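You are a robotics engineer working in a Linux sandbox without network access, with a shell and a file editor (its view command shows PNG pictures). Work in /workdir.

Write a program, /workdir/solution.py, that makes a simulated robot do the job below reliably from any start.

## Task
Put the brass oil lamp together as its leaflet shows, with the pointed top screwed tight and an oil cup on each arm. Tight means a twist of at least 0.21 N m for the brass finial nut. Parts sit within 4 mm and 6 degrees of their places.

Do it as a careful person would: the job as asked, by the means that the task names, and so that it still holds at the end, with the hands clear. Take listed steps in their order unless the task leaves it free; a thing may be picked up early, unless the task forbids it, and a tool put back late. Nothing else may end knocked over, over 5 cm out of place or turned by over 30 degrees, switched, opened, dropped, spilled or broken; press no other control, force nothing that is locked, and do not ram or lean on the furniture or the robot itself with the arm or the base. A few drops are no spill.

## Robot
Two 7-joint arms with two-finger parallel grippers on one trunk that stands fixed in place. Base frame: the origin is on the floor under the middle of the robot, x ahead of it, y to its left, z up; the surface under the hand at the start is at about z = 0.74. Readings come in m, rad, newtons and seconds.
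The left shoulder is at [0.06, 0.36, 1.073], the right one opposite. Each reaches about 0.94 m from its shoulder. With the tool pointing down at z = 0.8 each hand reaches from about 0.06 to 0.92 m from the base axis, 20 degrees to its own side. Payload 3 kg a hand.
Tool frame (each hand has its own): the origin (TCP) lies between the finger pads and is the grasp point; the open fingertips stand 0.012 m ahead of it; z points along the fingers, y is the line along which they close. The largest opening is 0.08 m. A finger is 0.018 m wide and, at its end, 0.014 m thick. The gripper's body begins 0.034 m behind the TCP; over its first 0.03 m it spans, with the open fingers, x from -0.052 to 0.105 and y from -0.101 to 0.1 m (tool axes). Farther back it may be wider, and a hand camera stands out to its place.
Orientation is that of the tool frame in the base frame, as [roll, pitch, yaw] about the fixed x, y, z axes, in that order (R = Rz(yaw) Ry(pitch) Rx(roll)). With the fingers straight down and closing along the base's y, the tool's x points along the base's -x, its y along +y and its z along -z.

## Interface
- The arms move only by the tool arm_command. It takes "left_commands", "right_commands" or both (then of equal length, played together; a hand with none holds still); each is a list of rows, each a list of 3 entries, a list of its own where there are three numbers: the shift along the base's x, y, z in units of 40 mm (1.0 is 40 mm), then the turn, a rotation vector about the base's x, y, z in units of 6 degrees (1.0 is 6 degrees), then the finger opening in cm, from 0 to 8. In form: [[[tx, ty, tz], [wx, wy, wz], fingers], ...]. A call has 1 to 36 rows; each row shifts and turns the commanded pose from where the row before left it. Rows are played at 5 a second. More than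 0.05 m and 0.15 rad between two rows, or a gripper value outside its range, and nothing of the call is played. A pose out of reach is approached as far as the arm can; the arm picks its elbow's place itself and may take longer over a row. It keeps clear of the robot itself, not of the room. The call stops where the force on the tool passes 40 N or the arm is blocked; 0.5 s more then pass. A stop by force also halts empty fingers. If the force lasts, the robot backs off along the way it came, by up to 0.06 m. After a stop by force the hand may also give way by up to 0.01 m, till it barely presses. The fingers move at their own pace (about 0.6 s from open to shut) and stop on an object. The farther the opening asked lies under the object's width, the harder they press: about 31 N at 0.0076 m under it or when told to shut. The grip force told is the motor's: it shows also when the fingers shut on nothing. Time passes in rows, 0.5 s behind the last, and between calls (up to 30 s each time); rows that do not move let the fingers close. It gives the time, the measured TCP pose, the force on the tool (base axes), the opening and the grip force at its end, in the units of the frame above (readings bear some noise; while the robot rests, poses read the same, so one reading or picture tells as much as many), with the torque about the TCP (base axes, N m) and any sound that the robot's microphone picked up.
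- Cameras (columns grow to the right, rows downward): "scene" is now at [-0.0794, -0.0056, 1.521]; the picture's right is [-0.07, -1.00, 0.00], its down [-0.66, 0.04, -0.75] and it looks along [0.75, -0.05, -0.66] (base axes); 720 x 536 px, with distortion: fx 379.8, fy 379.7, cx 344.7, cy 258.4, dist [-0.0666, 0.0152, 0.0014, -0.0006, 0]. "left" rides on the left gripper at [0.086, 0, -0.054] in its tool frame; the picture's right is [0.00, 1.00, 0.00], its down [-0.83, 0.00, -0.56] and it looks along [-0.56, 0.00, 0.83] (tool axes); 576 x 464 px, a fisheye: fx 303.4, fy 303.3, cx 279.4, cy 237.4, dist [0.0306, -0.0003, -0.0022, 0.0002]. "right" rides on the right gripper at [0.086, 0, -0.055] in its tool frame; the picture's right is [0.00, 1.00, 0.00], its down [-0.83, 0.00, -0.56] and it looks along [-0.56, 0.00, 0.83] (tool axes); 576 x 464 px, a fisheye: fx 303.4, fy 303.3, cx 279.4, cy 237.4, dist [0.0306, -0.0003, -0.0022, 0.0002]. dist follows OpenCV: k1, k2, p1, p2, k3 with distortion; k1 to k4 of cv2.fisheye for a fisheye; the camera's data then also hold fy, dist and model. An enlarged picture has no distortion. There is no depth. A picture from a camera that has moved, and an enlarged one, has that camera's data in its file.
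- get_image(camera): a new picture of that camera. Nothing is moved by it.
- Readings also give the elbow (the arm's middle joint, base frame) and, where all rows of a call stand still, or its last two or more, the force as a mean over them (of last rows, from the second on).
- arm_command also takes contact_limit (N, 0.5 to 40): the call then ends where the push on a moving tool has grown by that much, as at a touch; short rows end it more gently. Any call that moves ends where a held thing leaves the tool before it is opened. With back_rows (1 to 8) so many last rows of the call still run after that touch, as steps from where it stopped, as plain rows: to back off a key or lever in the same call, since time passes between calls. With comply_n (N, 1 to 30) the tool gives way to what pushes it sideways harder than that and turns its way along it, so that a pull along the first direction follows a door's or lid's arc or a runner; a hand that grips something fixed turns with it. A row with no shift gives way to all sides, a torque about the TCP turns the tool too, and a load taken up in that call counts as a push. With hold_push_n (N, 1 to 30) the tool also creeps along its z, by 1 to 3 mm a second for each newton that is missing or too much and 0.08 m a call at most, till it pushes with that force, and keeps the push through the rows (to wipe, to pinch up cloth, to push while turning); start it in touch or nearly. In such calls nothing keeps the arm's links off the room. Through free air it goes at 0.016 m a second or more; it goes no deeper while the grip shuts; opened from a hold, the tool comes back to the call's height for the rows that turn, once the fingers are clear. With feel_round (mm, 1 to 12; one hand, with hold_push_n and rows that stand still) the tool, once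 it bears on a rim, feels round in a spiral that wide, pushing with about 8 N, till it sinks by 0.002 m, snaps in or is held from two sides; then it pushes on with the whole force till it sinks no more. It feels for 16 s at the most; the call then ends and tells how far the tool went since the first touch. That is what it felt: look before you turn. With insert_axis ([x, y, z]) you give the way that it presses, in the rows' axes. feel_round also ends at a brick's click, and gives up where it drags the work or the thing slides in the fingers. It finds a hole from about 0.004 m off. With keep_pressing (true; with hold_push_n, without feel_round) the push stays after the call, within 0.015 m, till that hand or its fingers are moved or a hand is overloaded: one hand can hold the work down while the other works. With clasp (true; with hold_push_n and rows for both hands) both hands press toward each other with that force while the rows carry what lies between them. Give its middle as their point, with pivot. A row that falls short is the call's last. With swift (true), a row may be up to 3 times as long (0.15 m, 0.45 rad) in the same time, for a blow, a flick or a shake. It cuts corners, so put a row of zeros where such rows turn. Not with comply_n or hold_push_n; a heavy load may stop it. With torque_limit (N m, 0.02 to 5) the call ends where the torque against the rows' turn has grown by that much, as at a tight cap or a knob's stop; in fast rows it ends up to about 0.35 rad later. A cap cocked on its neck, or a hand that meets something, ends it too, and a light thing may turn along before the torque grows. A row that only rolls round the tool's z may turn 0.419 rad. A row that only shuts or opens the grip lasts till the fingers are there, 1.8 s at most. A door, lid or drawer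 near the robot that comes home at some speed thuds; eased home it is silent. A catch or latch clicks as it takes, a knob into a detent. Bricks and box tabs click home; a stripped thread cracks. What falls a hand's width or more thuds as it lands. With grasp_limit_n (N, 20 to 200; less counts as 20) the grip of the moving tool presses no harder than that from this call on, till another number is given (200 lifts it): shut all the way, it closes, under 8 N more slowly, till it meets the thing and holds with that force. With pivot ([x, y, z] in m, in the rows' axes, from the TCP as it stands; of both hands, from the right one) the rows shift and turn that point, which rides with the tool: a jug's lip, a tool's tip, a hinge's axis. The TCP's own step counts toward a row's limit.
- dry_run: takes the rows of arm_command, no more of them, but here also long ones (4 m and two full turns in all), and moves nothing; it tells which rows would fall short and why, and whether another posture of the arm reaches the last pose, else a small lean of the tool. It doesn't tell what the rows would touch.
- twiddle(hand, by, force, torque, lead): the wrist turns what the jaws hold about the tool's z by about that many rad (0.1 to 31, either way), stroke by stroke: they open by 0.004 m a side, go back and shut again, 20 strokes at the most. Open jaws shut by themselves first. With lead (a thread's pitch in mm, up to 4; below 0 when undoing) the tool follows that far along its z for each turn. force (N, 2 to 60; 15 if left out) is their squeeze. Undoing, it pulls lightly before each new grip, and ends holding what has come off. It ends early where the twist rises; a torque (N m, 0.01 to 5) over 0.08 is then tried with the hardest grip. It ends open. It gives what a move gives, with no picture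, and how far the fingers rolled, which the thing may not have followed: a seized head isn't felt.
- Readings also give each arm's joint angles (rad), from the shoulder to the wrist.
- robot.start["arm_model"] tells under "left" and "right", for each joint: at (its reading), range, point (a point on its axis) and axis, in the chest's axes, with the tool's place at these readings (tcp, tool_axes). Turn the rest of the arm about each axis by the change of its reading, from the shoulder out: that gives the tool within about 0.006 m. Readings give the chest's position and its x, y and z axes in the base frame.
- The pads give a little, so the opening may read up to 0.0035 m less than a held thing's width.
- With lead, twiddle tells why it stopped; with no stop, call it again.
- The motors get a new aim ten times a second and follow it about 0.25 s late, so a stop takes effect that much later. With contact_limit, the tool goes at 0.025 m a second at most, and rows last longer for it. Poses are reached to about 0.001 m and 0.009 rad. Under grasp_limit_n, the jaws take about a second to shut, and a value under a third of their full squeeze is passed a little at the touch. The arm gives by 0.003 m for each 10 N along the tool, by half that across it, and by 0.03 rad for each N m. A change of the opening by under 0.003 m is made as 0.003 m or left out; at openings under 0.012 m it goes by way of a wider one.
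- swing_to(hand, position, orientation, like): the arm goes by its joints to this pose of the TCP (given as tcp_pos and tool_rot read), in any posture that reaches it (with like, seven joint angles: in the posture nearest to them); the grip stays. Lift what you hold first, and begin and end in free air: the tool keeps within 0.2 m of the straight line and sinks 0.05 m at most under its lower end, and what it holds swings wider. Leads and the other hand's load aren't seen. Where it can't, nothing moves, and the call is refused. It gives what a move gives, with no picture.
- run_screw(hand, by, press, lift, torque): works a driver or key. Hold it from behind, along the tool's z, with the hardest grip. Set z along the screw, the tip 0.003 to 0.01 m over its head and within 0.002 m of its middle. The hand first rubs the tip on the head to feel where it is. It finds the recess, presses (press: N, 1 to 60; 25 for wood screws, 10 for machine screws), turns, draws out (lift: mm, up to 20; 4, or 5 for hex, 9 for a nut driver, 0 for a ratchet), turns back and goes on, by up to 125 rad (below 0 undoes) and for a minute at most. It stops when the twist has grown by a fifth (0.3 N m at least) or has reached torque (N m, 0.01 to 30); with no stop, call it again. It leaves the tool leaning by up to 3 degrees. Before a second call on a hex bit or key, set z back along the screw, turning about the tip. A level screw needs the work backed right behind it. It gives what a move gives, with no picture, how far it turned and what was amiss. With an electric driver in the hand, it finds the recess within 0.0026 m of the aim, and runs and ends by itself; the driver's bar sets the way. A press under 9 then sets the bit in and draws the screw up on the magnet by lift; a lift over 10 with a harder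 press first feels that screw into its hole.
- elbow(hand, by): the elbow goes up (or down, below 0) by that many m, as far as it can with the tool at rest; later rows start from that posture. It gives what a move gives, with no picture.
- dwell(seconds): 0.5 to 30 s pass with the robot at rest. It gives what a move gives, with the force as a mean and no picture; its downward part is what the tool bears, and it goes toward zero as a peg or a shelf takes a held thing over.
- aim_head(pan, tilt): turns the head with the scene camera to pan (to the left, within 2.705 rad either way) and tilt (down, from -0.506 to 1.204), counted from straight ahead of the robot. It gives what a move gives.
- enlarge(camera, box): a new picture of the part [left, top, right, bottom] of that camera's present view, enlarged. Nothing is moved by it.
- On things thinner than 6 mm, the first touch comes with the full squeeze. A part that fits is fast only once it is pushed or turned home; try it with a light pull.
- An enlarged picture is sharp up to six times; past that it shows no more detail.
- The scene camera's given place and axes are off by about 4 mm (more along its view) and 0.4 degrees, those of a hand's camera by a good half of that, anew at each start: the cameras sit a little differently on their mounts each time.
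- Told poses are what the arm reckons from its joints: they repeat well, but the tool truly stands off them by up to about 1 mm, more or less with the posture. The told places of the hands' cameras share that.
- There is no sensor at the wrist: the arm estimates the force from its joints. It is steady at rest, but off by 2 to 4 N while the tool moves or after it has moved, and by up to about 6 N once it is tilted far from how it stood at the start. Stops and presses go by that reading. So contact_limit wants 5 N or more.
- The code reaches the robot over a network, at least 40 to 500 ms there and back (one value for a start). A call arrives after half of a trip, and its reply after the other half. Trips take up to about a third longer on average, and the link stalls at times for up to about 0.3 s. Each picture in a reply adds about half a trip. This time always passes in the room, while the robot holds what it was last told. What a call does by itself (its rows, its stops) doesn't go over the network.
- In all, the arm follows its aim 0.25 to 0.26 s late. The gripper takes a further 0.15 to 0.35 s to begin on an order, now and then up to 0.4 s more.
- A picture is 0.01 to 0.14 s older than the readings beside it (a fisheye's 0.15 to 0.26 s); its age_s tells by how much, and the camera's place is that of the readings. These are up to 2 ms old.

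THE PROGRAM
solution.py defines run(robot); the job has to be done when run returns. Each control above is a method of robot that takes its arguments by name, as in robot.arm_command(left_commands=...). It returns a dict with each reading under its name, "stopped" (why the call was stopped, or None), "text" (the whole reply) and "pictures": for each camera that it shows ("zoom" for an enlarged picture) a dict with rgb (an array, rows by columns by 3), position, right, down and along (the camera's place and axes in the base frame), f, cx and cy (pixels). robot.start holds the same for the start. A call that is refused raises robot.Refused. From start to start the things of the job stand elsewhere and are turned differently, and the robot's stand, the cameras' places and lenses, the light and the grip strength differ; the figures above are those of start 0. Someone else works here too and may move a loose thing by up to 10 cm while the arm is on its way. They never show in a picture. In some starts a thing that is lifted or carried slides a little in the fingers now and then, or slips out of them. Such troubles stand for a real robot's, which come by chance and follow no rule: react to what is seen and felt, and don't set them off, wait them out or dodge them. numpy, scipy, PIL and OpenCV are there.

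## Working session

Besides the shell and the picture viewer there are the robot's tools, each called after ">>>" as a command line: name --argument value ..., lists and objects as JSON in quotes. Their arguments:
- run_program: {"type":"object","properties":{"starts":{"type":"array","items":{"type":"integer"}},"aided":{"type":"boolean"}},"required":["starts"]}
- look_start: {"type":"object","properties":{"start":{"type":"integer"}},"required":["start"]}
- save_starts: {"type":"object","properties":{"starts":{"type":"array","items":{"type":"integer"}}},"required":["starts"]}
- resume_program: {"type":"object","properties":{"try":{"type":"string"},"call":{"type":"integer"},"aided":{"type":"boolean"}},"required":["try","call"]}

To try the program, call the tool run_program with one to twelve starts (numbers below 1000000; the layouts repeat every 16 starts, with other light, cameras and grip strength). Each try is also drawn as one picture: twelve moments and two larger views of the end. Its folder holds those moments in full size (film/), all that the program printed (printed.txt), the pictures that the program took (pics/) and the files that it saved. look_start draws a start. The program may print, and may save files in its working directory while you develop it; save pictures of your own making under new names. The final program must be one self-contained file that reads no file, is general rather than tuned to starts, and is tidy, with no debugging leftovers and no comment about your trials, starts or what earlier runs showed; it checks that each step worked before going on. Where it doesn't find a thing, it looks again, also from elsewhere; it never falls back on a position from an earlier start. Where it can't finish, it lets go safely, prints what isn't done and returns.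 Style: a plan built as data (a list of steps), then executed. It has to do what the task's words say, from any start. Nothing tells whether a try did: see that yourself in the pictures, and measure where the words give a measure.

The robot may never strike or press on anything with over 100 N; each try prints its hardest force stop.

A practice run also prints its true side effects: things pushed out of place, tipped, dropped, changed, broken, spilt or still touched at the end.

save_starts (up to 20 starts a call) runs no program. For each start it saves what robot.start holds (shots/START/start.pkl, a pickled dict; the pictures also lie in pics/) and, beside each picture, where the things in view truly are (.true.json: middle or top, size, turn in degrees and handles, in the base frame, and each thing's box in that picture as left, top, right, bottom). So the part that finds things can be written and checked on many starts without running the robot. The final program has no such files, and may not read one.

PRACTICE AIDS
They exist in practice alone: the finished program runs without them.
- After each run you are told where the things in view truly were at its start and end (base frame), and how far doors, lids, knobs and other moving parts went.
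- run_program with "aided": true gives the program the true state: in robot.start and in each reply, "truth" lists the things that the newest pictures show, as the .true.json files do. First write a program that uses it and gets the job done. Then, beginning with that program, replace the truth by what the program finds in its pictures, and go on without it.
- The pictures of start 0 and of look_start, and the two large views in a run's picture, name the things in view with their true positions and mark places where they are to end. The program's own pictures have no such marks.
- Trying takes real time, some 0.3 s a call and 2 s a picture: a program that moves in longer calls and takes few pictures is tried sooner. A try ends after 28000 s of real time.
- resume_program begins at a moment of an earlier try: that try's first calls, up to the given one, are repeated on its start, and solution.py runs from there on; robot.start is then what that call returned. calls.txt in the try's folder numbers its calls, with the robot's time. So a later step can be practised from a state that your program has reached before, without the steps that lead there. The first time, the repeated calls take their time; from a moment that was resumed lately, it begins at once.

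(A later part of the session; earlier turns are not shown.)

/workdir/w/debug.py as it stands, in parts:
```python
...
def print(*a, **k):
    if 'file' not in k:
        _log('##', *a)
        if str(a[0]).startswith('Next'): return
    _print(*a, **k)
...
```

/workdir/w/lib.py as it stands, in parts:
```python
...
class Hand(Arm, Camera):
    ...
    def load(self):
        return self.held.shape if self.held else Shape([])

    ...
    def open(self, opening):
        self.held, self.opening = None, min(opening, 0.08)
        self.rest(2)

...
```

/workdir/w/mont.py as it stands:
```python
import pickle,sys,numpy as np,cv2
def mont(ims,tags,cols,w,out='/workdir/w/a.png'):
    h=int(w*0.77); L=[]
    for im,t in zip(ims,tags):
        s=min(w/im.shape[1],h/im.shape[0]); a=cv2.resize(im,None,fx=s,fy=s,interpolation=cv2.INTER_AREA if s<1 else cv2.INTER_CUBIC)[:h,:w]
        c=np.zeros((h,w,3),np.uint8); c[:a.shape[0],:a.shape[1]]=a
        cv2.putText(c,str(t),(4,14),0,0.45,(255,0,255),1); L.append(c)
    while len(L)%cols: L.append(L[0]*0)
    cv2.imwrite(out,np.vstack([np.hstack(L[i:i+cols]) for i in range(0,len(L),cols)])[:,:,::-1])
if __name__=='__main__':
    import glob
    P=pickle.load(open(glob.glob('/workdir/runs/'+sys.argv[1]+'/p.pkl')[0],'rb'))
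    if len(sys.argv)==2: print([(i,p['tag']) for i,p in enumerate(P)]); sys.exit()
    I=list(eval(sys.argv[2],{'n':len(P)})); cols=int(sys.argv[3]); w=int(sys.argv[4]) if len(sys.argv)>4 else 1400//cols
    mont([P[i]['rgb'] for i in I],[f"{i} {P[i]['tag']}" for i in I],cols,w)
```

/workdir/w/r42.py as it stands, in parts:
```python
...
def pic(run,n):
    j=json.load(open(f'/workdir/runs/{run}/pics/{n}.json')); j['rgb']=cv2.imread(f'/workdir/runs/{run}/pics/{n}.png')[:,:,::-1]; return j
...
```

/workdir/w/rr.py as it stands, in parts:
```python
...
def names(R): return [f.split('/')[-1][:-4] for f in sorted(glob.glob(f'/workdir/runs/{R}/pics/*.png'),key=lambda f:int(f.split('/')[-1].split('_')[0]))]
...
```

```bash
cd /workdir/w; cat src/90*; cat src/60*; cat rr.py; cat build.sh
```

```text
# ------------------------------------------------------------------ the plan

@dataclass(frozen=True)
class Step:
    goal: str
    action: Callable[[Workshop], None]
    done: Callable[[Workshop], bool]


def on_lamp(test):
    return lambda shop: shop.room.lamp is not None and test(shop.room.lamp)


def threading(kind):
    return Step(f"put the {kind.name} on the rod", lambda shop: shop.thread(kind),
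                on_lamp(lambda lamp: kind in lamp.stack))


def fitting_cup(number):
    return Step(f"put oil cup {number} on its arm", Workshop.fit_cup,
                on_lamp(lambda lamp: len(lamp.cups) >= number))


PLAN = [
    Step("find the lamp's foot", Workshop.find_foot, on_lamp(lambda lamp: True)),
    threading(COLLAR),
    threading(DISH),
    threading(VASE),
    threading(BEAD),
    Step("draw the lamp within easy reach", Workshop.settle_lamp,
         on_lamp(lambda lamp: lamp.settled or lamp.armed)),
    threading(BRACKET),
    threading(REEL),
    threading(FINIAL),
    Step("screw the finial tight", Workshop.screw_tight, on_lamp(lambda lamp: lamp.tight)),
    *(fitting_cup(number) for number in range(1, len(SOCKETS) + 1)),
    Step("stand back and check the lamp", Workshop.inspect, lambda shop: shop.inspected),
]
TRIES_PER_STEP = 6
TROUBLES = (Setback, ValueError, IndexError, RuntimeError, cv2.error)   # the latter from odd pictures


def run(robot):
    shop, tries, unsure = Workshop(robot), Counter(), False
    while pending := [step for step in PLAN if not step.done(shop)]:
        step = pending[0]
        if tries[step] >= TRIES_PER_STEP:
            break
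        try:
            if unsure:
                shop.stand_back()
                shop.survey()
                unsure = False
            else:
                print(f"Next: {step.goal}.")
                tries[step] += 1
                step.action(shop)
        except TROUBLES as setback:
            print(f"Setback: {setback}.")
            tries[step] += unsure
            unsure = True
    if pending:
        with suppress(*TROUBLES):
            shop.stand_back()
        print("Not done: " + "; ".join(step.goal for step in pending) + ".")
    else:
        print("The lamp is assembled.")

# ------------------------------------------------------------------ what is known of the room

STACK = [FOOT, COLLAR, DISH, VASE, BEAD, BRACKET, REEL, FINIAL]
SEATS = {kind: frame(Z * sum(below.height for below in STACK[:level]))
         for level, kind in enumerate(STACK)}
SOCKETS = SEATS[BRACKET] @ SPOKES @ frame([ARM_LENGTH, 0, MM])
THREAD_LENGTH = 7 * MM      # how far above its seat the finial rests before it is screwed


class Lamp:
    """The lamp as far as it is built. Its pose turns with the bracket."""

    def __init__(self, pose):
        self.pose, self.stack, self.cups = pose, [FOOT], set()
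        self.goal = self.place              # where it is to be drawn to
        self.stand = np.full(3, np.inf)     # where it has been stood for the bracket
        self.finial_rise, self.tight = THREAD_LENGTH, False

    @property
    def place(self):
        return self.pose[:3, 3]

    @property
    def tip(self):
        return self.place + Z * ROD.height

    @property
    def armed(self):
        return BRACKET in self.stack

    @property
    def settled(self):
        return length(self.place - self.stand) < 0.025

    def part(self, kind):
        return Thing(kind, shifted(self.pose @ SEATS[kind], Z * self.finial_rise * (kind is FINIAL)))

    def cup(self, socket):
        return Thing(CUP, self.pose @ SOCKETS[socket])

    @property
    def things(self):
        return [self.part(kind) for kind in self.stack] + [self.cup(socket) for socket in self.cups]

    def sight(self, view, reach=0.13):
        """Correct the lamp's pose by a picture; returns whether the lamp was found in it."""
        shape = combined(self.things).placed(inverse(self.pose))

        def fitted(pose, yaws):
            return max((fit(view, shape, pose @ frame(axes=about(Z, yaw * DEG)),
                            (5, 5, 0, 0, 0, 8 * self.armed)) for yaw in yaws),
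                       key=lambda match: match[1])

        pose, support = fitted(self.pose, [0])
        if support < 0.42:
            base = combined(self.things[:STACK.index(BRACKET)]).placed(inverse(self.pose))
            found, _ = slide_into_place(view, materials(view)["brass"], base, self.pose, reach)
            yaws = range(0, 360 if 0 < len(self.cups) < 5 else 72, 12) if self.armed else [0]
            pose, support = max((pose, support), fitted(found, yaws), key=lambda match: match[1])
        if support > 0.35:
            self.pose = pose
        return support > 0.35

    def evidence(self, view, thing):
        """How clearly a picture shows a part sitting in its place on the lamp, from 0 to 1."""
        cover = combined(other for other in self.things if length(other.middle - thing.middle) > 0.01)
        pose, support = max((fit(view, thing.kind, thing.pose @ frame(axes=about(Z, yaw * DEG)),
                                 (3, 3, 2, 0, 0, 8 * (thing.kind.symmetry > 0)), cover, reach=4 * MM)
                             for yaw in (range(0, 72, 12) if thing.kind.symmetry else [0])),
                            key=lambda match: match[1])
        return support if abs(pose[2, 3] - thing.pose[2, 3]) < 3.5 * MM else 0.0

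    def review(self, view):
        """Bring the list of fitted parts in line with a picture of the whole lamp."""
        for kind in STACK[len(self.stack):len(self.stack) + 1]:
            if self.evidence(view, self.part(kind)) > 0.5:
                self.stack.append(kind)
        if self.stack[-1] is FINIAL and not self.tight:
            if self.evidence(view, self.part(FINIAL)) < 0.3:
                self.finial_rise = THREAD_LENGTH - self.finial_rise
            if self.evidence(view, self.part(FINIAL)) < 0.3:
                self.stack, self.finial_rise = self.stack[:-1], THREAD_LENGTH
        for socket in range(len(SOCKETS) * self.tight):
            evidence = self.evidence(view, self.cup(socket))
            if evidence > 0.5:
                self.cups.add(socket)
            elif evidence < 0.25:
                self.cups.discard(socket)


class Room:
    """The lamp, the loose parts and the furniture, as they were last seen."""

    def __init__(self):
        self.lamp, self.loose = None, []
        self.mishaps = []           # stances at which a grasp has failed
        self.spots, self.fixed = np.zeros((0, 3)), np.zeros((0, 3))

    @property
    def built(self):
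        return self.lamp.things if self.lamp else []

    @property
    def top(self):
        return combined(self.built).surface[:, 2].max(initial=TABLE_Z + ROD.height)

    def near_lamp(self, points):
        return length(points[..., :2] - (self.lamp.place[:2] if self.lamp else np.inf)) < 0.2

    def obstacles(self, without=None, lamp=True, keep=None):
        """Points on everything, less one loose part, less the lamp, or only those a test keeps."""
        things = [thing for thing in self.loose if thing is not without] + self.built * lamp
        points = np.vstack([self.fixed, combined(things).surface])
        return cKDTree(points if keep is None else points[keep(points)])

    def brink(self, points):
        """From 0 to 1 and more: how likely a thing dropped at these points is to leave the table."""
        edges = ConvexHull(self.spots[:, :2]).equations
        return np.maximum(1 + np.max(points[..., :2] @ edges[:, :2].T + edges[:, 2], -1) / 0.18, 0)

    def elbow_room(self, points, **selection):
        """How far places on the table are from the nearest obstacle or the table's edge."""
        around = grid(np.arange(0.2, 1.25, 0.0125), np.arange(-0.75, 0.75, 0.0125))
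        off_limits = around[cKDTree(self.spots[:, :2]).query(around)[0] > 0.01]
        blocked = np.vstack([off_limits, self.obstacles(**selection).data[:, :2]])
        return cKDTree(blocked).query(points[..., :2])[0]

    def update(self, view, area=within_work_area, wanted=None):
        """Take note of the parts that a picture shows, and forget those that are gone from it."""
        found, masks = detect(view, self.built, area, wanted), materials(view)

        def replaced(old):
            return any(length(new.middle - old.middle) < 0.028 for new in found)

        def gone(old):
            return sample(masks["table"], view.project(old.shape.surface)[None]).mean() > 0.8

        for old in self.loose:
            if area(old.middle) and not replaced(old):
                again = find_again(view, masks, old)
                if old.kind is wanted and not (again and again.as_laid_out):
                    cover = combined(self.built + found)
                    rests = wanted.rests + wanted.propped
                    again = pick_out(view, masks, wanted, rests, old.middle, cover) or again
                if again and not replaced(again):
                    found.append(again)
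                elif view.shows(view.project(old.middle)):
                    old.support /= 2
        feet = [thing for thing in found if thing.kind is FOOT]
        if feet and not self.lamp:
            self.lamp = Lamp(max(feet, key=lambda foot: foot.support).pose)
        found = [thing for thing in found if thing.kind is not FOOT]
        self.loose = found + [old for old in self.loose if not replaced(old) and not gone(old)]
        return found

    def misfit(self, views):
        """The shift that makes the known parts agree with nearer pictures of them."""
        shifts = [np.zeros(3)]
        for view in views:
            masks = materials(view)
            for thing in self.loose + self.built:
                seen = length(thing.middle - view.eye) < 0.55 and find_again(view, masks, thing)
                if seen:
                    shifts.append((seen.middle - thing.middle) * [1, 1, 0])
        return np.median(shifts, 0)

    def shift(self, by):
        self.spots, self.fixed = self.spots + by, self.fixed + by
        for thing in self.loose + [self.lamp] * bool(self.lamp):
            thing.pose = shifted(thing.pose, by)

from r42 import *
np.set_printoptions(suppress=True,precision=4,linewidth=200)
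def st_(s): return '(%.4f %.4f %.4f y%.0f t%.0f)'%(*s[:3],s[3]/DEG,s[4]/DEG)
def sethand(shop,h,p,gap):
    s0=shop.link.robot.start; M=inverse(tool(s0,h.name))@View.of(s0['pictures'][h.name]).camera
    T=View.of(p).camera@inverse(M); r=h.link.readings
    r[h.name+'_tcp_pos']=T[:3,3]; r[h.name+'_tool_rot']=Rotation.from_matrix(T[:3,:3]).as_euler('xyz'); r[h.name+'_finger_gap']=gap
    return h.develop(p)
def names(R): return [f.split('/')[-1][:-4] for f in sorted(glob.glob(f'/workdir/runs/{R}/pics/*.png'),key=lambda f:int(f.split('/')[-1].split('_')[0]))]
def begin(R):
    shop,s=shop_for(int(R.split('start')[1])); room=shop.room; N=names(R)[3:]
    for n in N[1:3]: room.update(shop.head.develop(pic(R,n)))
    room.spots,room.fixed=furniture(shop.head.develop(pic(R,N[0])),room.loose+room.built)
    m=room.misfit([h.first_view for h in shop.hands]); shop.head.offset+=m; room.shift(m)
    return shop,room
#!/bin/bash
# build.sh -> w/lib.py ; build.sh dev ['extra python'] -> solution.py with logging ; build.sh final -> clean solution.py
cd /workdir && cat w/src/*.py > w/lib.py
[ "$1" = dev ] && { cat w/lib.py w/debug.py > solution.py; echo "$2" >> solution.py; }
[ "$1" = final ] && cp w/lib.py solution.py
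python3 -c "import sys; sys.path.insert(0,'w'); import lib"
```

```bash
cd /workdir/w; cat debug.py; cat lg.sh; cat pm.py; ls ../runs/048_start7010; cat ../runs/048_start7010/printed.txt; sed -n 1,3p ../runs/048_start7010/calls.txt | cut -c1-300; wc -l ../runs/048_start7010/calls.txt
```

```text
# ======== DEV ONLY
import pickle, time, traceback, functools
np.set_printoptions(suppress=True, precision=3, linewidth=200)
_G = dict(link=None, pics=[], log=open('log.txt', 'w'), shop=None, truth=[])
_NAMES = {'foot': FOOT, 'collar': COLLAR, 'dish': DISH, 'vase': VASE, 'bead': BEAD, 'bracket': BRACKET, 'reel': REEL, 'finial': FINIAL, 'oil cup': CUP}
def _log(*a):
    print('%6.1f c%d p%d' % (_G['link'].readings['time_s'] if _G['link'] else 0, _G.get('n', 0), len(_G['pics']) - 1), *a, file=_G['log'], flush=True)
def _st(s): return '(%.4f %.4f %.4f y%.0f t%.1f)' % (*s[:3], s[3] / DEG, s[4] / DEG)
def _err(kind, pose):
    T = [t for t in _G['truth'] if any(k in t['name'] and v is kind for k, v in _NAMES.items())]
    m = carry(pose, Z * .119 if kind is FOOT else Z * .015 if kind is CUP else kind.middle)
    if not T: return ''
    t = min(T, key=lambda t: length(t['centre'] - m)); return 'ERR %s tt %s' % (((m - t['centre']) / MM).round(1), t['tilt'])
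def _wrap(cls, name, after):
    f = getattr(cls, name)
    def g(*a, **k):
        try: r = f(*a, **k)
        except Setback as e:
            if not getattr(e, 'seen', 0): e.seen = 1; _log('SETBACK in', name, e)
            raise
        after(r, *a, **k); return r
    setattr(cls, name, g)
def _call(r, link, control, **k):
    _G['link'] = link; _G['n'] = _G.get('n', 0) + 1
    if control in ('get_image', 'enlarge'):
        p = dict(r['pictures']['zoom' if control == 'enlarge' else k['camera']]); p['cam'] = k['camera']; _G['truth'] = r.get('truth', [])
        p['tag'] = '/'.join([f.name for f in traceback.extract_stack() if f.name not in ('g', '_call', 'look', '__call__', '<lambda>')][-2:])
        p['state'] = {a: b for a, b in link.readings.items() if a not in ('pictures', 'arm_model')}
        s = _G['shop']; L = s.room.lamp
        p['lamp'] = L and (L.pose, [x.name for x in L.stack], set(L.cups), L.finial_rise, L.tight); p['loose'] = [(t.kind.name, t.pose, t.support) for t in s.room.loose]
        p['held'] = {h.name: h.held and (h.held.kind.name, h.held.pose) for h in s.hands}; p['room'] = (s.room.spots, s.room.fixed); p['offset'] = s.head.offset.copy(); p['call'] = _G['n']
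        _G['pics'].append(p)
    if r['stopped'] and 'as much as was asked' not in r['stopped']: _log('   stopped:', r['stopped'][:150])
    if control in ('elbow', 'swing_to'): _log('  ', control.upper(), k['hand'], k.get('by', ''), np.round(link.readings[k['hand'] + '_joint angles'], 1))
    for l in r['text'].split('\n'):
        if 'heard' in l or 'out of reach' in l or (control == 'twiddle' and not l.startswith(('left', 'right', 'chest', 'head', 'time'))): _log('   TXT', l[:250])
_wrap(Link, '__call__', _call)
def _mv(r, h, s, pace, **k):
    _log('  TOUCH' if r else '  move', h.name[0], _st(h.stance), 'off', ((h.stance - s[-1])[:3] / MM).round(1), 'F', h.reading('contact_force'), 'gap', h.gap, *(['q', h.reading('joint angles').round(1)] if pace == BRISK else []))
_wrap(Hand, 'follow', _mv)
_wrap(Hand, 'shut', lambda r, h: _log('  shut', h.gap, h.reading('grip_force'), h.reading('contact_force')))
_wrap(Hand, 'see_load', lambda r, h, v: _log('  load', h.held.kind.name, 'sup %.2f' % h.held.support, 'padin', (carry(inverse(h.held.pose), PAD) / MM).round(1), 'uptilt %.1f' % (upright_tilt(h.held.pose) / DEG), _err(h.held.kind, h.tool @ h.held.pose)))
_wrap(Lamp, 'sight', lambda r, L, v, **k: _log('  sight', r, L.place.round(4), 'yaw %.1f' % (np.arctan2(L.pose[1, 0], L.pose[0, 0]) / DEG), 'sup %.2f' % fit(v, combined(L.things).placed(inverse(L.pose)), L.pose, (1, 1, 0, 0, 0, 0))[1], _err(FOOT, L.pose)))
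_wrap(Lamp, 'evidence', lambda r, L, v, t: _log('  evidence', t.kind.name, '%.2f' % r, _err(t.kind, t.pose)))
_wrap(Room, 'update', lambda r, *a, **k: _log('  found', '; '.join('%s%s %s %.2f' % (t.kind.name, '' if t.upright else '(z%.1f az%.0f)' % (t.pose[2, 2], np.arctan2(t.pose[1, 2], t.pose[0, 2]) / DEG), t.middle[:2], t.support) for t in r)))
_wrap(Room, 'misfit', lambda r, *a: _log('  misfit', r))
for _n in ('twist_held', 'better_stands'): _wrap(Workshop, _n, lambda r, *a, _n=_n: _log(' ', _n, str(r).replace('\n', '')))
Workshop.twist_held = staticmethod(Workshop.twist_held)
_wrap(Workshop, 'line_up_on_rod', lambda r, s, h, n: _log('  lined up', r, s.room.lamp.place.round(4), _err(FOOT, s.room.lamp.pose)))
def _before(cls, name, txt):
    f = getattr(cls, name)
    def g(*a, **k):
        _log(name.upper().replace('REACH_FOR', 'PICK'), txt(*a, **k)); return f(*a, **k)
    setattr(cls, name, g)
_before(Workshop, 'reach_for', lambda s, g, *a: '%s %s %s cost %.1f' % (g.thing.kind.name, g.hand.name, _st(g.stance), g.cost))
for _n in ('survey', 'set_down', 'draw_nearer', 'stand_back', 'slide_down', 'slide_lamp'): _before(Workshop, _n, lambda *a: '')
_rb = rod_offset
def rod_offset(*a):
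    r = _rb(*a); _log('  bearing', r and '%.1f' % (r / MM)); return r
_init = Workshop.__init__
def _init2(s, robot):
    _G['shop'] = s
    if RESUME:
        real = robot.start; first = pickle.load(open('/workdir/runs/%s/start.pkl' % RESUME[0], 'rb'))
        class R:
            start = first
            def __getattr__(_, n): return getattr(robot, n)
        _init(s, R()); s.link.readings.update(real)
        p = pickle.load(open('/workdir/runs/%s/p.pkl' % RESUME[0], 'rb'))[RESUME[1]]; K = {k.name: k for k in KINDS}
        L = s.room.lamp = Lamp(p['lamp'][0]); L.stack = [K[n] for n in p['lamp'][1]]; L.cups, L.finial_rise, L.tight = p['lamp'][2:]
        s.room.loose = [Thing(K[n], a, b) for n, a, b in p['loose']]; s.room.spots, s.room.fixed = p['room']; s.head.offset = p['offset']
    else:
        _init(s, robot); pickle.dump(dict(robot.start), open('start.pkl', 'wb'))
    _G['link'] = s.link; [setattr(h, 'opening', h.gap) for h in s.hands if RESUME]; _log('mount', [(h.mount / MM).round(1) for h in s.hands])
Workshop.__init__ = _init2
_print = print
def print(*a, **k):
    if 'file' not in k:
        _log('##', *a)
        if str(a[0]).startswith('Next'): return
    _print(*a, **k)
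_run = run
def run(robot):
    t0 = time.time()
    try: _run(robot)
    except Exception: print(traceback.format_exc()[-900:])
    finally:
        pickle.dump(_G['pics'], open('p.pkl', 'wb')); _log('real', time.time() - t0, 'cpu', time.process_time())
RESUME = None

# deliberate drops, to exercise the recovery
DROP_P = 0; DROP_KINDS = None
_rng = np.random.default_rng(); _dropped = Counter(); _due = {}
_lift = Workshop.lift
def _lift2(s, h):
    k = h.held.kind
    _due.clear()
    if _rng.random() < DROP_P and _dropped[k] < (3 if k is CUP else 1) and (DROP_KINDS is None or k in DROP_KINDS): _due[h.name] = int(_rng.integers(6, 24))
    return _lift(s, h)
Workshop.lift = _lift2
_play = Hand.play
def _play2(h, shifts, turns, **o):
    if h.held and h.name in _due and not o:
        n = _due[h.name]; _due[h.name] -= len(shifts)
        if n < min(len(shifts), 33):
            del _due[h.name]; k = h.held.kind; _dropped[k] += 1
            rows = [[(a / 0.04).tolist(), (b / (6 * DEG)).tolist(), 0 if i < n else 100 * h.gap + 0.7] for i, (a, b) in enumerate(zip(shifts, turns))][:n + 3]
            h.link('arm_command', **{h.name + '_commands': rows}); h.held = None; h.rest()
            _log('DROPPED', k.name, _st(h.stance)); _print('DROP', k.name)
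            raise Setback('dropped')
    return _play(h, shifts, turns, **o)
Hand.play = _play2
#!/bin/bash
# lg.sh RUN pattern before after
grep -v "   stopped: stopped in row .* changed by" /workdir/runs/$1/log.txt | grep -E -B${3:-3} -A${4:-0} "$2" | sed 's/  */ /g' | cut -c1-${5:-165}
import sys,glob,json,cv2,numpy as np
sys.path.insert(0,'/workdir/w')
from mont import mont
run=sys.argv[1]; lo,hi=int(sys.argv[2]),int(sys.argv[3]); cols=int(sys.argv[4]); w=int(sys.argv[5]) if len(sys.argv)>5 else 1500//cols
F=sorted([f for f in glob.glob(f'/workdir/runs/{run}/pics/*.png') if lo<=int(f.split('/')[-1].split('_')[0])<=hi],key=lambda f:int(f.split('/')[-1].split('_')[0]))
T=[]
for f in F:
    try: j=json.load(open(f[:-4]+'.json')); p=np.round(j['position'],3)
    except Exception as e: p=''
    T.append(f.split('/')[-1][:-4]+' '+str(p))
mont([cv2.imread(f)[:,:,::-1] for f in F],T,cols,w)
print(T)
calls.txt
film
film.png
pics
printed.txt
solution.py
Next: find the lamp's foot.
Next: put the bell collar on the rod.
Next: put the drip dish on the rod.
Next: put the vase stem on the rod.
Next: put the ball bead on the rod.
Next: draw the lamp within easy reach.
Next: put the bracket on the rod.
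Setback: no grasp of the bracket suits its place.
Next: put the bracket on the rod.
Setback: no grasp of the bracket suits its place.
Next: draw the lamp within easy reach.
Next: put the bracket on the rod.
Setback: no grasp of the bracket suits its place.
Next: put the bracket on the rod.
Setback: no grasp of the bracket suits its place.
Next: put the bracket on the rod.
Next: put the reel stem on the rod.
Next: put the finial on the rod.
Next: screw the finial tight.
Next: put oil cup 1 on its arm.
Next: put oil cup 2 on its arm.
Next: put oil cup 3 on its arm.
Next: put oil cup 4 on its arm.
Next: put oil cup 5 on its arm.
Next: stand back and check the lamp.
The lamp is assembled.
1 4.3 s arm_command
2 5.4 s elbow
3 6.7 s swing_to
720 ../runs/048_start7010/calls.txt
```

```bash
cd /workdir/w; cat src/50*; cat src/40*
```

```text
# ------------------------------------------------------------------ the robot

BRISK, GENTLE, FEELING, CREEPING = 0.036, 0.012, 0.0045, 0.0025     # metres a row
LONGEST_TURN = 0.145                                                # radians a row


class Link:
    """The robot's controls and its latest readings."""

    def __init__(self, robot):
        self.robot, self.readings = robot, dict(robot.start)

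    def __call__(self, control, **arguments):
        try:
            reply = getattr(self.robot, control)(**arguments)
        except self.robot.Refused as refusal:
            raise Setback(f"{control} was refused: {refusal}") from refusal
        self.readings.update(reply)
        return reply


class Camera:
    """One of the robot's cameras; its colour cast is learnt from the table."""

    def __init__(self, link, name):
        self.link, self.name = link, name
        self.colour = View.of(link.robot.start["pictures"][name]).table_colour()

    def develop(self, picture):
        view = View.of(picture)
        if self.colour is None:
            self.colour = view.table_colour()
        return view.balance(90 * TABLE_COLOUR if self.colour is None else self.colour)

    def look(self):
        return self.develop(self.link("get_image", camera=self.name)["pictures"][self.name])


class Head(Camera):
    def __init__(self, link):
        super().__init__(link, "scene")
        self.offset = np.zeros(3)       # what makes it agree with the hands' cameras

    def develop(self, picture):
        view = super().develop(picture)
        view.camera = shifted(view.camera, self.offset)
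        return view

    def overview(self):
        self.link("aim_head", pan=-0.05, tilt=0.78)
        return self.look()

    def close_up(self, overview, points):
        pixels = np.clip(overview.project(points), 0, overview.size - 1)
        box = [int(bound) for bound in (*pixels.min(0), *pixels.max(0))]
        return self.develop(self.link("enlarge", camera=self.name, box=box)["pictures"]["zoom"])


class Hand(Arm, Camera):
    """An arm with its gripper and camera."""

    def __init__(self, link, side):
        start = link.robot.start
        Arm.__init__(self, start["arm_model"][side],
                     frame(start["chest position"], rot(rotvec(np.transpose(start["chest axes"])))))
        Camera.__init__(self, link, side)
        self.opening = 0.08
        self.held = None                # the part in the fingers, posed in the tool frame
        self.mount = mount_error(View.of(start["pictures"][side]), self.tool, self.gap)
        self.first_view = self.develop(start["pictures"][side])
        self.berth = np.array([0.36, -0.56 * self.inward, 1.08, -30 * DEG * self.inward, 0])

    def reading(self, name):
        return np.asarray(self.link.readings[f"{self.name}_{name}"])

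    @property
    def tool(self):
        return frame(self.reading("tcp_pos"),
                     Rotation.from_euler("xyz", self.reading("tool_rot")).as_matrix())

    @property
    def stance(self):
        return self.stance_of(self.tool)

    @property
    def gap(self):
        return float(self.reading("finger_gap"))

    @property
    def load(self):
        return self.held.shape if self.held else Shape([])

    def develop(self, picture):
        view = super().develop(picture)
        view.camera = shifted(view.camera, self.tool[:3, :3] @ self.mount)
        view.cover = hand_shape(self.gap).placed(self.tool)
        return view

    def play(self, shifts, turns, **options):
        """Send rows to the arm; returns why it stopped, or None."""
        rows, stopped = [], None
        for shift, turn in zip(shifts, turns):
            parts = 1 + int(length(turn) / LONGEST_TURN)
            rows += parts * [[(shift / parts / 0.04).tolist(), (turn / parts / (6 * DEG)).tolist(),
                              float(100 * self.opening)]]
        while rows and not stopped:
            stopped = self.link("arm_command", **{f"{self.name}_commands": rows[:36]},
                                **options)["stopped"]
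            rows = rows[36:]
            if self.held and (self.gap < 3 * MM or "left the tool" in (stopped or "")):
                lost, self.held = self.held, None
                raise Setback(f"the {lost.kind.name} slipped out of the fingers")
        return stopped

    def rest(self, rows=3):
        self.play(np.zeros((rows, 3)), np.zeros((rows, 3)))

    def shut(self):
        self.opening = 0.0
        self.rest()

    def open(self, opening):
        self.held, self.opening = None, min(opening, 0.08)
        self.rest(2)

    def follow(self, stances, pace, **limits):
        """Go through stances in straight lines; returns why the arm stopped, or None."""
        path = subdivide(self.unwound(np.array([self.stance, *stances])), pace, min(pace, GENTLE))
        if len(path) > 2 and pace >= GENTLE:
            path = np.vstack([path[0], path[:2].T @ [0.7, 0.3], path[1:-1],
                              path[-2:].T @ [0.3, 0.7], path[-1]])
        poses = tool_at(np.vstack([path, path[-1]]))
        poses[0] = self.tool
        return self.play(np.diff(poses[:, :3, 3], axis=0),
                         rotvec(poses[1:, :3, :3] @ poses[:-1, :3, :3].swapaxes(1, 2)), **limits)

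    def short_of(self, stance):
        return length(self.stance[:3] - stance[:3])

    def move(self, *stances, pace=GENTLE, slop=5 * MM):
        """Go through stances in free air, and see that the hand arrives."""
        stopped = self.follow(stances, pace)
        if not stopped and slop / 3 < self.short_of(stances[-1]) < 0.03:
            stopped = self.follow(stances[-1:], FEELING)
        if stopped:
            raise Setback(f"the {self.name} arm was stopped: {stopped}")
        if self.short_of(stances[-1]) > slop:
            raise FallenShort(f"the {self.name} hand fell short of its place")

    def feel(self, *stances, force=10, pace=FEELING):
        """Move slowly; returns whether the move ended at a touch."""
        return bool(self.follow(stances, pace, contact_limit=force))

    @property
    def drift(self):
        """How far each joint has drifted from its angle in the usual posture."""
        return np.abs(self.reading("joint angles") - self.solve(self.stance[None])[0][0])

    @property
    def wrist_over(self):
        """Whether the wrist has turned over on passing its straight position."""
        joints = self.reading("joint angles")
        return joints[WRIST] < 0 and abs(joints[FOREARM]) > 80 * DEG

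    def swing(self, stance):
        """Go by the joints to the usual posture for a stance; returns whether the robot found a way."""
        tool = tool_at(stance)
        with suppress(Setback):
            self.link("swing_to", hand=self.name, position=tool[:3, 3].tolist(),
                      orientation=Rotation.from_matrix(tool[:3, :3]).as_euler("xyz").tolist(),
                      like=self.solve(stance[None])[0][0].tolist())
            return True
        return False

    def unwind(self, room, tilt):
        """Swing up into the usual posture; returns False if no such swing keeps clear of things."""
        shape, start, obstacles = hand_shape(self.gap) + self.load, self.stance, room.obstacles()
        places = start[:3] + grid([0.04 if tilt else 0.12, 0.2], [0, -0.1, 0.1], [0, -0.1])[:, ::-1]
        yaws = [[start[3]], [(start[3] + self.bearing(start)) / 2]]
        goals = stances_at(places, yaws, tilt).reshape(-1, 5)
        for goal in goals[np.isfinite(self.posture(goals)[0])]:
            joints = np.linspace(self.reading("joint angles"), self.solve(goal[None])[0][0], 13)
            tools = self.forward(joints)[0]
            space = np.min([shape.distance(carry(inverse(tools), obstacles.data)).min(1),
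                            carry(tools, shape.surface)[..., 2].min(1) - TABLE_Z,
                            np.min(obstacles.query(self.links(joints))[0] - self.LINK_RADII, 1)], 0)
            wanted = np.minimum(0.035, space[0] + np.arange(-1, 12) * 3 * MM)
            if np.all(space > wanted) and self.swing(goal):
                return True
        return False

    def raise_elbow(self):
        """Bring a sagging elbow back up to where the arm's model has it."""
        usual = self.forward(self.solve(self.stance[None])[0])[1][0, 3]
        drift = usual - self.reading("elbow")
        if length(drift) > 0.04 and drift[2] > 4 * MM:
            self.link("elbow", hand=self.name, by=float(drift[2]) + 0.01)

    def way_out(self, stance, obstacles):
        """A few short steps from a stance toward free air and an easier posture."""
        way, options = [stance], grid([0, -1, 1], [0, -1, 1], [0, 1], [0], [0, -1, 1])
        for _ in range(4):
            steps = way[-1] + np.c_[0.02 * unit(options[:, :3]), 6 * DEG * options[:, 3:]]
            strain, space = self.assess(steps, obstacles, max(self.gap, self.opening), self.load)
            costs = strain + np.abs(steps[:, 4]) + 0.02 * length(options) - space / MM
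            way.append(steps[np.argmin(costs)])
        return way

    def routes(self, leaving, arriving, clear_z):
        """Ways that join two pieces of a path: straight, or by two stances raised and drawn in."""
        start, goal = leaving[-1], arriving[0]
        ways = [np.vstack([leaving, arriving])]
        for top, draw_in in grid([max(start[2], goal[2]), clear_z, clear_z + 0.06],
                                 [0, 0.06, 0.16] + [-0.06] * bool(self.held)):
            for first_z, early, late, last_z in ((top, 0, 0, top), (start[2], 0, 0.4, top),
                                                 (top, 0.4, 0, goal[2]), (start[2], 0, 0, top),
                                                 (start[2], 0.3, 0.55, top)):
                vias = np.array([at_height(start + early * (goal - start), max(first_z, start[2])),
                                 at_height(goal + late * (start - goal), max(last_z, goal[2]))])
                vias = moved(vias, draw_in * unit((self.shoulder - vias[:, :3]) * [1, 1, 0]))
                ways.append(np.vstack([leaving, vias, arriving]))
        return ways

    def free_way(self, goal, room):
        """A short way to a stance that keeps clear of everything."""
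        obstacles, clear_z = room.obstacles(), room.top + (0.085 if self.held else 0.06)
        start, goal = self.stance, self.unwound(goal)

        def effort(way):
            steps = subdivide(way, 0.02, 0.02)
            by_the_lamp = room.near_lamp(steps) & (steps[:, 2] < clear_z - 0.02)
            hazard = room.brink(steps) @ (steps[:, 2] - TABLE_Z) if self.held else 0
            return length(np.diff(way[:, :3], axis=0)).sum() + 0.015 * by_the_lamp.sum() + 0.3 * hazard

        def candidates():
            yield from sorted(self.routes([start], [goal], clear_z), key=effort)
            leaving, arriving = self.way_out(start, obstacles), self.way_out(goal, obstacles)[::-1]
            yield from sorted(self.routes(leaving, arriving, clear_z), key=effort)

        best, best_room = None, -0.012
        for way in candidates():
            steps = subdivide(way, 0.02, 0.02)
            strain, space = self.assess(steps, obstacles, max(self.gap, self.opening), self.load)
            along = np.arange(len(steps)) * 4 * MM
            wanted = np.minimum(0.025, np.minimum(space[0] + along, space[-1] + along[::-1]))
            if np.isfinite(strain[2:-1]).all() and np.min(space - wanted) > best_room:
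                best, best_room = way, np.min(space - wanted)
                if best_room > -4 * MM:
                    break
        if best is None:
            raise Setback(f"the {self.name} hand has no free way")
        return best[1:]

    def travel(self, goal, room):
        """Go to a stance, unwinding the arm where its wrist turns over or a joint comes to its end."""
        def set_out():
            self.move(*self.free_way(goal, room), pace=BRISK, slop=0.012)
            self.raise_elbow()

        self.raise_elbow()
        if self.wrist_over:
            self.unwind(room, tilt=0)
        try:
            set_out()
        except FallenShort:
            self.unwind(room, tilt=0)
            set_out()
        if self.wrist_over and self.drift[FOREARM] > 35 * DEG and self.unwind(room, tilt=goal[4]):
            set_out()

    def see_load(self, view):
        """Measure how the held part sits in the fingers; a change needs clear evidence."""
        kind, pose, tool = self.held.kind, self.tool @ self.held.pose, self.tool
        grip, axis = carry(tool, PAD), pose[:3, 2]
        forward = unit(np.cross(tool[:3, 1], axis))
        axes = frame(grip, np.c_[forward, np.cross(axis, forward), axis])

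        def fitted(lean, slide, spin, slack):
            turn = about(tool[:3, 1], lean * DEG) @ about(axis, spin * DEG)
            guess = shifted(turned(pose, turn, grip), slide * MM * unit(tool[:3, 2] - Z))
            slack = (*slack, 10 * (kind.symmetry > 0))
            return Thing(kind, *fit(view, kind, guess, slack, axes=axes, reach=3 * MM, creases=0.5))

        def merit(thing):
            lean = length(between(axis, thing.pose[:3, 2]))
            slide = length(thing.middle - carry(pose, kind.middle))
            return thing.support - 0.025 * np.sqrt(lean / DEG) - 0.005 * slide / MM

        best = fitted(0, 0, 0, (0.4, 1, 1, 0.13, 0.4))
        for lean, slide, spin in grid([0, -10, 10, -22, 22], [0, 5, 10, -4, 15],
                                      [0, -12, 12] if kind.symmetry else [0]):
            best = max(best, fitted(lean, slide, spin, (4, 1.5, 4, 3, 8)), key=merit)
            if best.support > (0.52 if kind.symmetry else 0.66):
                break
        if best.support < 0.3:
            raise Setback(f"the {kind.name} is not in the fingers as it should be")
        self.held = Thing(kind, inverse(tool) @ best.pose, best.support)


# ------------------------------------------------------------------ stances and the arm's model
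#
# A stance is (x, y, z, yaw, tilt): the point midway between the pads, with the fingers closing
# along a level line. Tilted, they point toward yaw and the camera hangs under the hand.

PAD = Z * 3 * MM
UPPER_ARM, FOREARM, WRIST = 2, 4, 5     # the joints that roll the first two and bend the third


def stances_at(point, yaw, tilt):
    point = np.asarray(point, float)
    return np.stack(np.broadcast_arrays(point[..., 0], point[..., 1], point[..., 2], yaw, tilt), -1)


def tool_at(stance):
    axes = about(Z, stance[..., 3]) @ about(Y, -stance[..., 4]) @ np.diag([-1, 1, -1])
    return frame(stance[..., :3] - axes @ PAD, axes)


def moved(stance, by):
    return stances_at(stance[..., :3] + by, stance[..., 3], stance[..., 4])


def at_height(stance, z):
    return moved(stance, np.asarray(z - stance[..., 2])[..., None] * Z)


def backed_off(stance, distance=0.065):
    return moved(stance, -distance * tool_at(stance)[..., :3, 2])


def bringing(tool_point, target, yaw, tilt):
    """The stances that bring a point of the tool frame to a target."""
    stance = stances_at(target, yaw, tilt)
    return moved(stance, tool_at(stance)[..., :3, :3] @ (PAD - tool_point))


def upright_tilt(held):
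    """The tilt at which a part with this pose in the tool frame stands upright."""
    return np.arctan2(-held[..., 0, 2], -held[..., 2, 2])


def subdivide(path, pace, descent):
    """A path's stances in steps of at most pace, and of at most descent downward."""
    steps = [path[:1]]
    for start, leg in zip(path, np.diff(path, axis=0)):
        count = np.ceil(max(length(leg[:3]) / pace, -leg[2] / descent, length(leg[3:]) / (3.3 * pace)))
        steps.append(start + np.outer(np.arange(1, count + 1) / max(count, 1), leg))
    return np.vstack(steps)


class Arm:
    """The kinematics of one arm, in the base frame."""

    LINK_RADII = np.array([0.06, 0.055, 0.06, 0.06, 0.07, 0.08, 0.05, 0.05, 0.05])

    def __init__(self, model, chest):
        self.home, self.limits = np.array(model["at"]), np.array(model["range"])
        self.points, self.axes = carry(chest, model["point"]), model["axis"] @ chest[:3, :3].T
        self.home_tool = chest @ frame(model["tcp"], rot(rotvec(np.transpose(model["tool_axes"]))))
        self.shoulder, elbow, wrist = self.points[[1, 3, 5]]
        self.span = length(elbow - self.shoulder) + length(wrist - elbow)
        self.stretched = self.home[3] - length(between(elbow - self.shoulder, wrist - elbow))
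        self.inward = -np.sign(self.shoulder[1])
        self.mid_yaw = (np.arctan2(-self.home_tool[0, 1], self.home_tool[1, 1])
                        - self.bearing(self.home_tool[:3, 3])
                        + self.axes[6, 2] * (self.limits[6].mean() - self.home[6]))

    def bearing(self, point):
        return np.arctan2(point[..., 1] - self.shoulder[1], point[..., 0] - self.shoulder[0])

    def distance(self, point):
        return length(point[..., :2] - self.shoulder[:2])

    def winding(self, stance):
        """How far the hand is turned from the middle of its range."""
        return wrap(stance[..., 3] - self.bearing(stance) - self.mid_yaw)

    def unwound(self, stance):
        """The same stance, with its yaw counted as the wrist has to turn for it."""
        yaw = self.bearing(stance) + self.mid_yaw + self.winding(stance)
        return stances_at(stance, yaw, stance[..., 4])

    def stance_of(self, tool):
        return self.unwound(stances_at(carry(tool, PAD), np.arctan2(-tool[0, 1], tool[1, 1]),
                                       np.arctan2(-tool[2, 0], -tool[2, 2])))

    def forward(self, joints):
        """The tool's poses, and the points and axes of the joints, for rows of joint angles."""
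        pose, points, axes = frame(np.zeros((len(joints), 3))), [], []
        for point, axis, angle in zip(self.points, self.axes, (joints - self.home).T):
            points.append(carry(pose, point))
            axes.append(pose[:, :3, :3] @ axis)
            turn = about(axis, angle)
            pose = pose @ frame(point - turn @ point, turn)
        return pose @ self.home_tool, np.stack(points, 1), np.stack(axes, 1)

    def solve(self, stances):
        """Joint angles with the elbow up for each stance, and whether they reach it."""
        start, stances = self.stance_of(self.home_tool), self.unwound(stances)
        joints = np.tile(self.home, (len(stances), 1))
        for turn in range(1, 29):
            if turn <= 12:
                goal = tool_at(start + (stances - start) * turn / 12)
            tool, points, axes = self.forward(joints)
            error = np.c_[goal[:, :3, 3] - tool[:, :3, 3],
                          0.15 * np.cross(tool[:, :3, :3], goal[:, :3, :3], axis=1).sum(2)]
            slopes = np.dstack([np.cross(axes, tool[:, None, :3, 3] - points), 0.3 * axes])
            wish = -joints * [0, 0, 0.4, 0, 0, 0, 0] * (turn < 20)
            rest = error - np.einsum("njk,nj->nk", slopes, wish)
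            step = wish + (slopes @ np.linalg.solve(slopes.swapaxes(1, 2) @ slopes + 3e-4 * np.eye(6),
                                                    rest[..., None]))[..., 0]
            step /= np.maximum(1, np.abs(step).max(1, keepdims=True) / 0.4)
            joints = np.clip(joints + step, *self.limits.T)
            joints[:, 3] = np.maximum(joints[:, 3], self.stretched + 0.08)
        return joints, length(error) < 0.7 * MM

    def links(self, joints):
        """The centres of the spheres that stand for the arm's links, the wrist's first."""
        tool, points, axes = self.forward(joints)
        elbow, wrist = points[:, 3], points[:, 5]
        return np.stack([wrist, wrist + 0.075 * self.inward * axes[:, 5]]
                        + [wrist + (elbow - wrist) * share for share in (0.2, 0.45, 0.7, 1)]
                        + [carry(tool, Z * z) for z in (-0.14, -0.2, -0.26)], 1)

    def posture(self, stances):
        """How strained the arm is at each stance (infinite out of reach), and its links' spheres."""
        joints, reached = self.solve(stances)
        spheres, leeway = self.links(joints), np.abs(joints[..., None] - self.limits).min(2)
        strain = (2 * np.sum(ramp(leeway, 0.4, 0) ** 2, 1) + ramp(np.abs(joints[:, FOREARM]), 0.3, 1.5)
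                  + 3 * ramp(length(spheres[:, 0] - self.shoulder), self.span - 0.04, self.span) ** 2
                  + 0.3 * (joints[:, 6] - self.limits[6].mean() / 2) ** 2)
        reached &= (leeway.min(1) > 0.04) & (np.abs(self.winding(stances)) < 174 * DEG)
        return np.where(reached, strain, np.inf), spheres

    def assess(self, stances, obstacles, gap, load=Shape([])):
        """For stances in any array shape: the strain, and the room left round arm, hand and load."""
        flat, hand = stances.reshape(-1, 5), hand_shape(gap)
        strain, spheres = self.posture(flat)
        tools, carried = tool_at(flat), load.surface
        room = np.minimum(obstacles.query(spheres)[0], spheres[..., 2] - TABLE_Z) - self.LINK_RADII
        room = np.minimum(room.min(1) - 0.01, 0.04)
        for index in np.flatnonzero(np.isfinite(strain) & (room > 0)):
            near = obstacles.data[obstacles.query_ball_point(carry(tools[index], Z * -0.06), 0.15)]
            room[index] = hand.distance(carry(inverse(tools[index]), near)).min(initial=room[index])
            beside_load = obstacles.query(carry(tools[index], carried), distance_upper_bound=0.04)[0]
            room[index] = beside_load.min(initial=room[index])
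        heights = carry(tools, hand.surface)[..., 2] - TABLE_Z
        needed = np.where(hand.surface[:, 2] > -0.03, 1.5 * MM, 5 * MM)
        strain[np.any(heights < needed, 1)] = np.inf
        return strain.reshape(stances.shape[:-1]), room.reshape(stances.shape[:-1])

    def cost(self, stances, obstacles, gap, load=Shape([])):
        """How awkward each stance is; infinite where it is out of reach or too tight."""
        strain, room = self.assess(np.asarray(stances), obstacles, gap, load)
        return np.where(room > 5 * MM, strain + 6 * ramp(room, 0.03, 0) ** 2, np.inf)
```

```bash
cd /workdir/w; cat r42.py | head -60; python3 - <<'E'
from rr import *
R='048_start7010'
N=names(R)
import json
for n in N:
    k=int(n.split('_')[0])
    if 110<k<480:
        j=json.load(open(f'/workdir/runs/{R}/pics/{n}.json')) if os.path.exists(f'/workdir/runs/{R}/pics/{n}.json') else None
        print(n, np.round(j['position'],3) if j else '', end=' | ')
E
```

```text
from tp import *
import json
def pic(run,n):
    j=json.load(open(f'/workdir/runs/{run}/pics/{n}.json')); j['rgb']=cv2.imread(f'/workdir/runs/{run}/pics/{n}.png')[:,:,::-1]; return j
def d(t): return '%s %s ax%s s%.2f'%(t.kind.name,t.middle.round(3),t.pose[:3,2].round(2),t.support)
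if __name__=='__main__':
  for i in (5020,):
    for t in layout(i): print(t['name'],np.round(t['centre'],3),end='; ')
    print()
  R='041_start5042'; shop,s=shop_for(5042); room=shop.room
  L=room.lamp=Lamp(frame([.75,-.14,TABLE_Z])); L.stack=list(STACK); L.finial_rise=0; L.tight=True
  v=shop.head.develop(pic(R,'378_zoom')); print(L.sight(v),L.place); L.review(v); print(L.cups)
  for a,b in (('377_scene','380_zoom'),('427_scene','430_zoom')):
    v=shop.head.develop(pic(R,b)); room.update(v); print([d(t) for t in room.loose])
    room.spots,room.fixed=furniture(shop.head.develop(pic(R,a)),room.loose+room.built)
    for t in room.loose: print(len(grasps(shop.hands[1],room,t)),len(fingertip_grasps(shop.hands[1],room,t)))
  room.update(v,wanted=CUP); print([d(t) for t in room.loose])
  t=room.loose[0]; F=room.fixed[length(room.fixed-t.middle)<.06]; print(F[:,:2].round(3).tolist())
  ims=[overlay(v,pic(R,b)['rgb'],CUP,t.pose)]
  for n in ('415_right','419_right'): ims.append(pic(R,n)['rgb'])
  mont(ims,['']*3,3,500)
111_right [ 0.665 -0.23   0.884] | 116_right [ 0.56  -0.304  0.812] | 122_right [ 0.598 -0.26   0.806] | 125_right [ 0.641 -0.162  1.021] | 129_right [ 0.712 -0.282  1.021] | 132_right [ 0.704 -0.209  1.01 ] | 140_right [ 0.663 -0.231  0.904] | 147_left [ 0.717 -0.027  0.841] | 154_left [0.652 0.039 0.84 ] | 160_right [ 0.796 -0.307  0.837] | 164_left [0.69  0.05  0.825] | 170_left [0.689 0.063 0.824] | 174_left [0.689 0.058 0.825] | 180_left [0.69  0.064 0.825] | 183_left [0.689 0.06  0.825] | 189_left [0.689 0.064 0.825] | 191_left [0.688 0.06  0.824] | 198_left [0.689 0.064 0.826] | 200_left [0.688 0.059 0.825] | 207_left [0.689 0.064 0.824] | 209_left [0.688 0.058 0.824] | 215_left [0.69  0.064 0.826] | 218_left [0.689 0.06  0.826] | 224_left [0.69  0.065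 0.826] | 228_scene [-0.082 -0.004  1.517] | 229_zoom [-0.082 -0.004  1.517] | 230_zoom [-0.082 -0.004  1.517] | 231_zoom [-0.082 -0.004  1.517] | 233_left [0.686 0.059 0.825] | 240_left [0.676 0.068 0.826] | 243_right [ 0.801 -0.232  0.825] | 251_right [ 0.738 -0.174  0.824] | 256_right [ 0.952 -0.296  0.909] | 263_right [ 0.904 -0.223  0.907] | 268_right [ 0.802 -0.231  0.816] | 275_right [ 0.732 -0.172  0.815] | 282_scene [-0.082 -0.004  1.517] | 283_zoom [-0.082 -0.004  1.517] | 284_zoom [-0.082 -0.004  1.517] | 285_zoom [-0.082 -0.004  1.517] | 290_right [ 0.648 -0.015  0.973] | 296_right [0.587 0.088 0.973] | 301_right [ 0.802 -0.23   0.825] | 308_right [ 0.734 -0.171  0.824] | 313_right [ 0.951 -0.293  0.908] | 320_right [ 0.902 -0.22   0.908] | 323_right [ 0.8   -0.229  0.815] | 331_right [ 0.731 -0.168  0.814] | 338_scene [-0.082 -0.004  1.517] | 339_zoom [-0.082 -0.004  1.517] | 340_zoom [-0.082 -0.004  1.517] | 341_zoom [-0.082 -0.004  1.517] | 343_right [ 0.945 -0.285  0.907] | 351_right [ 0.896 -0.213  0.908] | 353_right [ 0.948 -0.288  0.909] | 360_right [ 0.898 -0.213  0.907] | 362_right [ 0.947 -0.285  0.908] | 370_right [ 0.894 -0.212  0.907] | 372_right [ 0.948 -0.285  0.908] | 379_right [ 0.895 -0.21   0.908] | 382_right [ 0.948 -0.283  0.908] | 389_right [ 0.895 -0.209  0.907] | 391_right [ 0.948 -0.282  0.908] | 398_right [ 0.878 -0.226  0.908] | 402_scene [-0.082 -0.004  1.517] | 403_zoom [-0.082 -0.004  1.517] | 404_zoom [-0.082 -0.004  1.517] | 405_zoom [-0.082 -0.004  1.517] | 407_right [ 0.945 -0.279  0.908] | 415_right [ 0.877 -0.226  0.908] | 418_scene [-0.082 -0.004  1.517] | 419_zoom [-0.082 -0.004  1.517] | 420_zoom [-0.082 -0.004  1.517] | 421_zoom [-0.082 -0.004  1.517] | 423_right [ 0.946 -0.278  0.908] | 431_right [ 0.88  -0.224  0.907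] | 435_scene [-0.082 -0.004  1.517] | 436_zoom [-0.082 -0.004  1.517] | 437_zoom [-0.082 -0.004  1.517] | 438_zoom [-0.082 -0.004  1.517] | 440_right [ 0.945 -0.278  0.908] | 447_right [ 0.88  -0.224  0.907] | 449_right [ 0.948 -0.28   0.908] | 457_right [ 0.879 -0.224  0.908] | 459_right [ 0.947 -0.28   0.908] | 466_right [ 0.878 -0.223  0.908] | 469_scene [-0.082 -0.004  1.517] | 470_zoom [-0.082 -0.004  1.517] | 471_zoom [-0.082 -0.004  1.517] | 472_zoom [-0.082 -0.004  1.517] | 474_right [ 0.945 -0.275  0.907] | 
```

```bash
cd /workdir/w; python3 - <<'E'
from rr import *
R='048_start7010'
N=['160_right','243_right','251_right','256_right','263_right','268_right','275_right','343_right','351_right','474_right']+[n for n in names(R) if 474<int(n.split('_')[0])<510][:5]
mont([pic(R,n)['rgb'] for n in N],N,5,330)
print(N)
E
```

```text
['160_right', '243_right', '251_right', '256_right', '263_right', '268_right', '275_right', '343_right', '351_right', '474_right', '481_right', '484_scene', '485_zoom', '486_zoom', '487_zoom']
```

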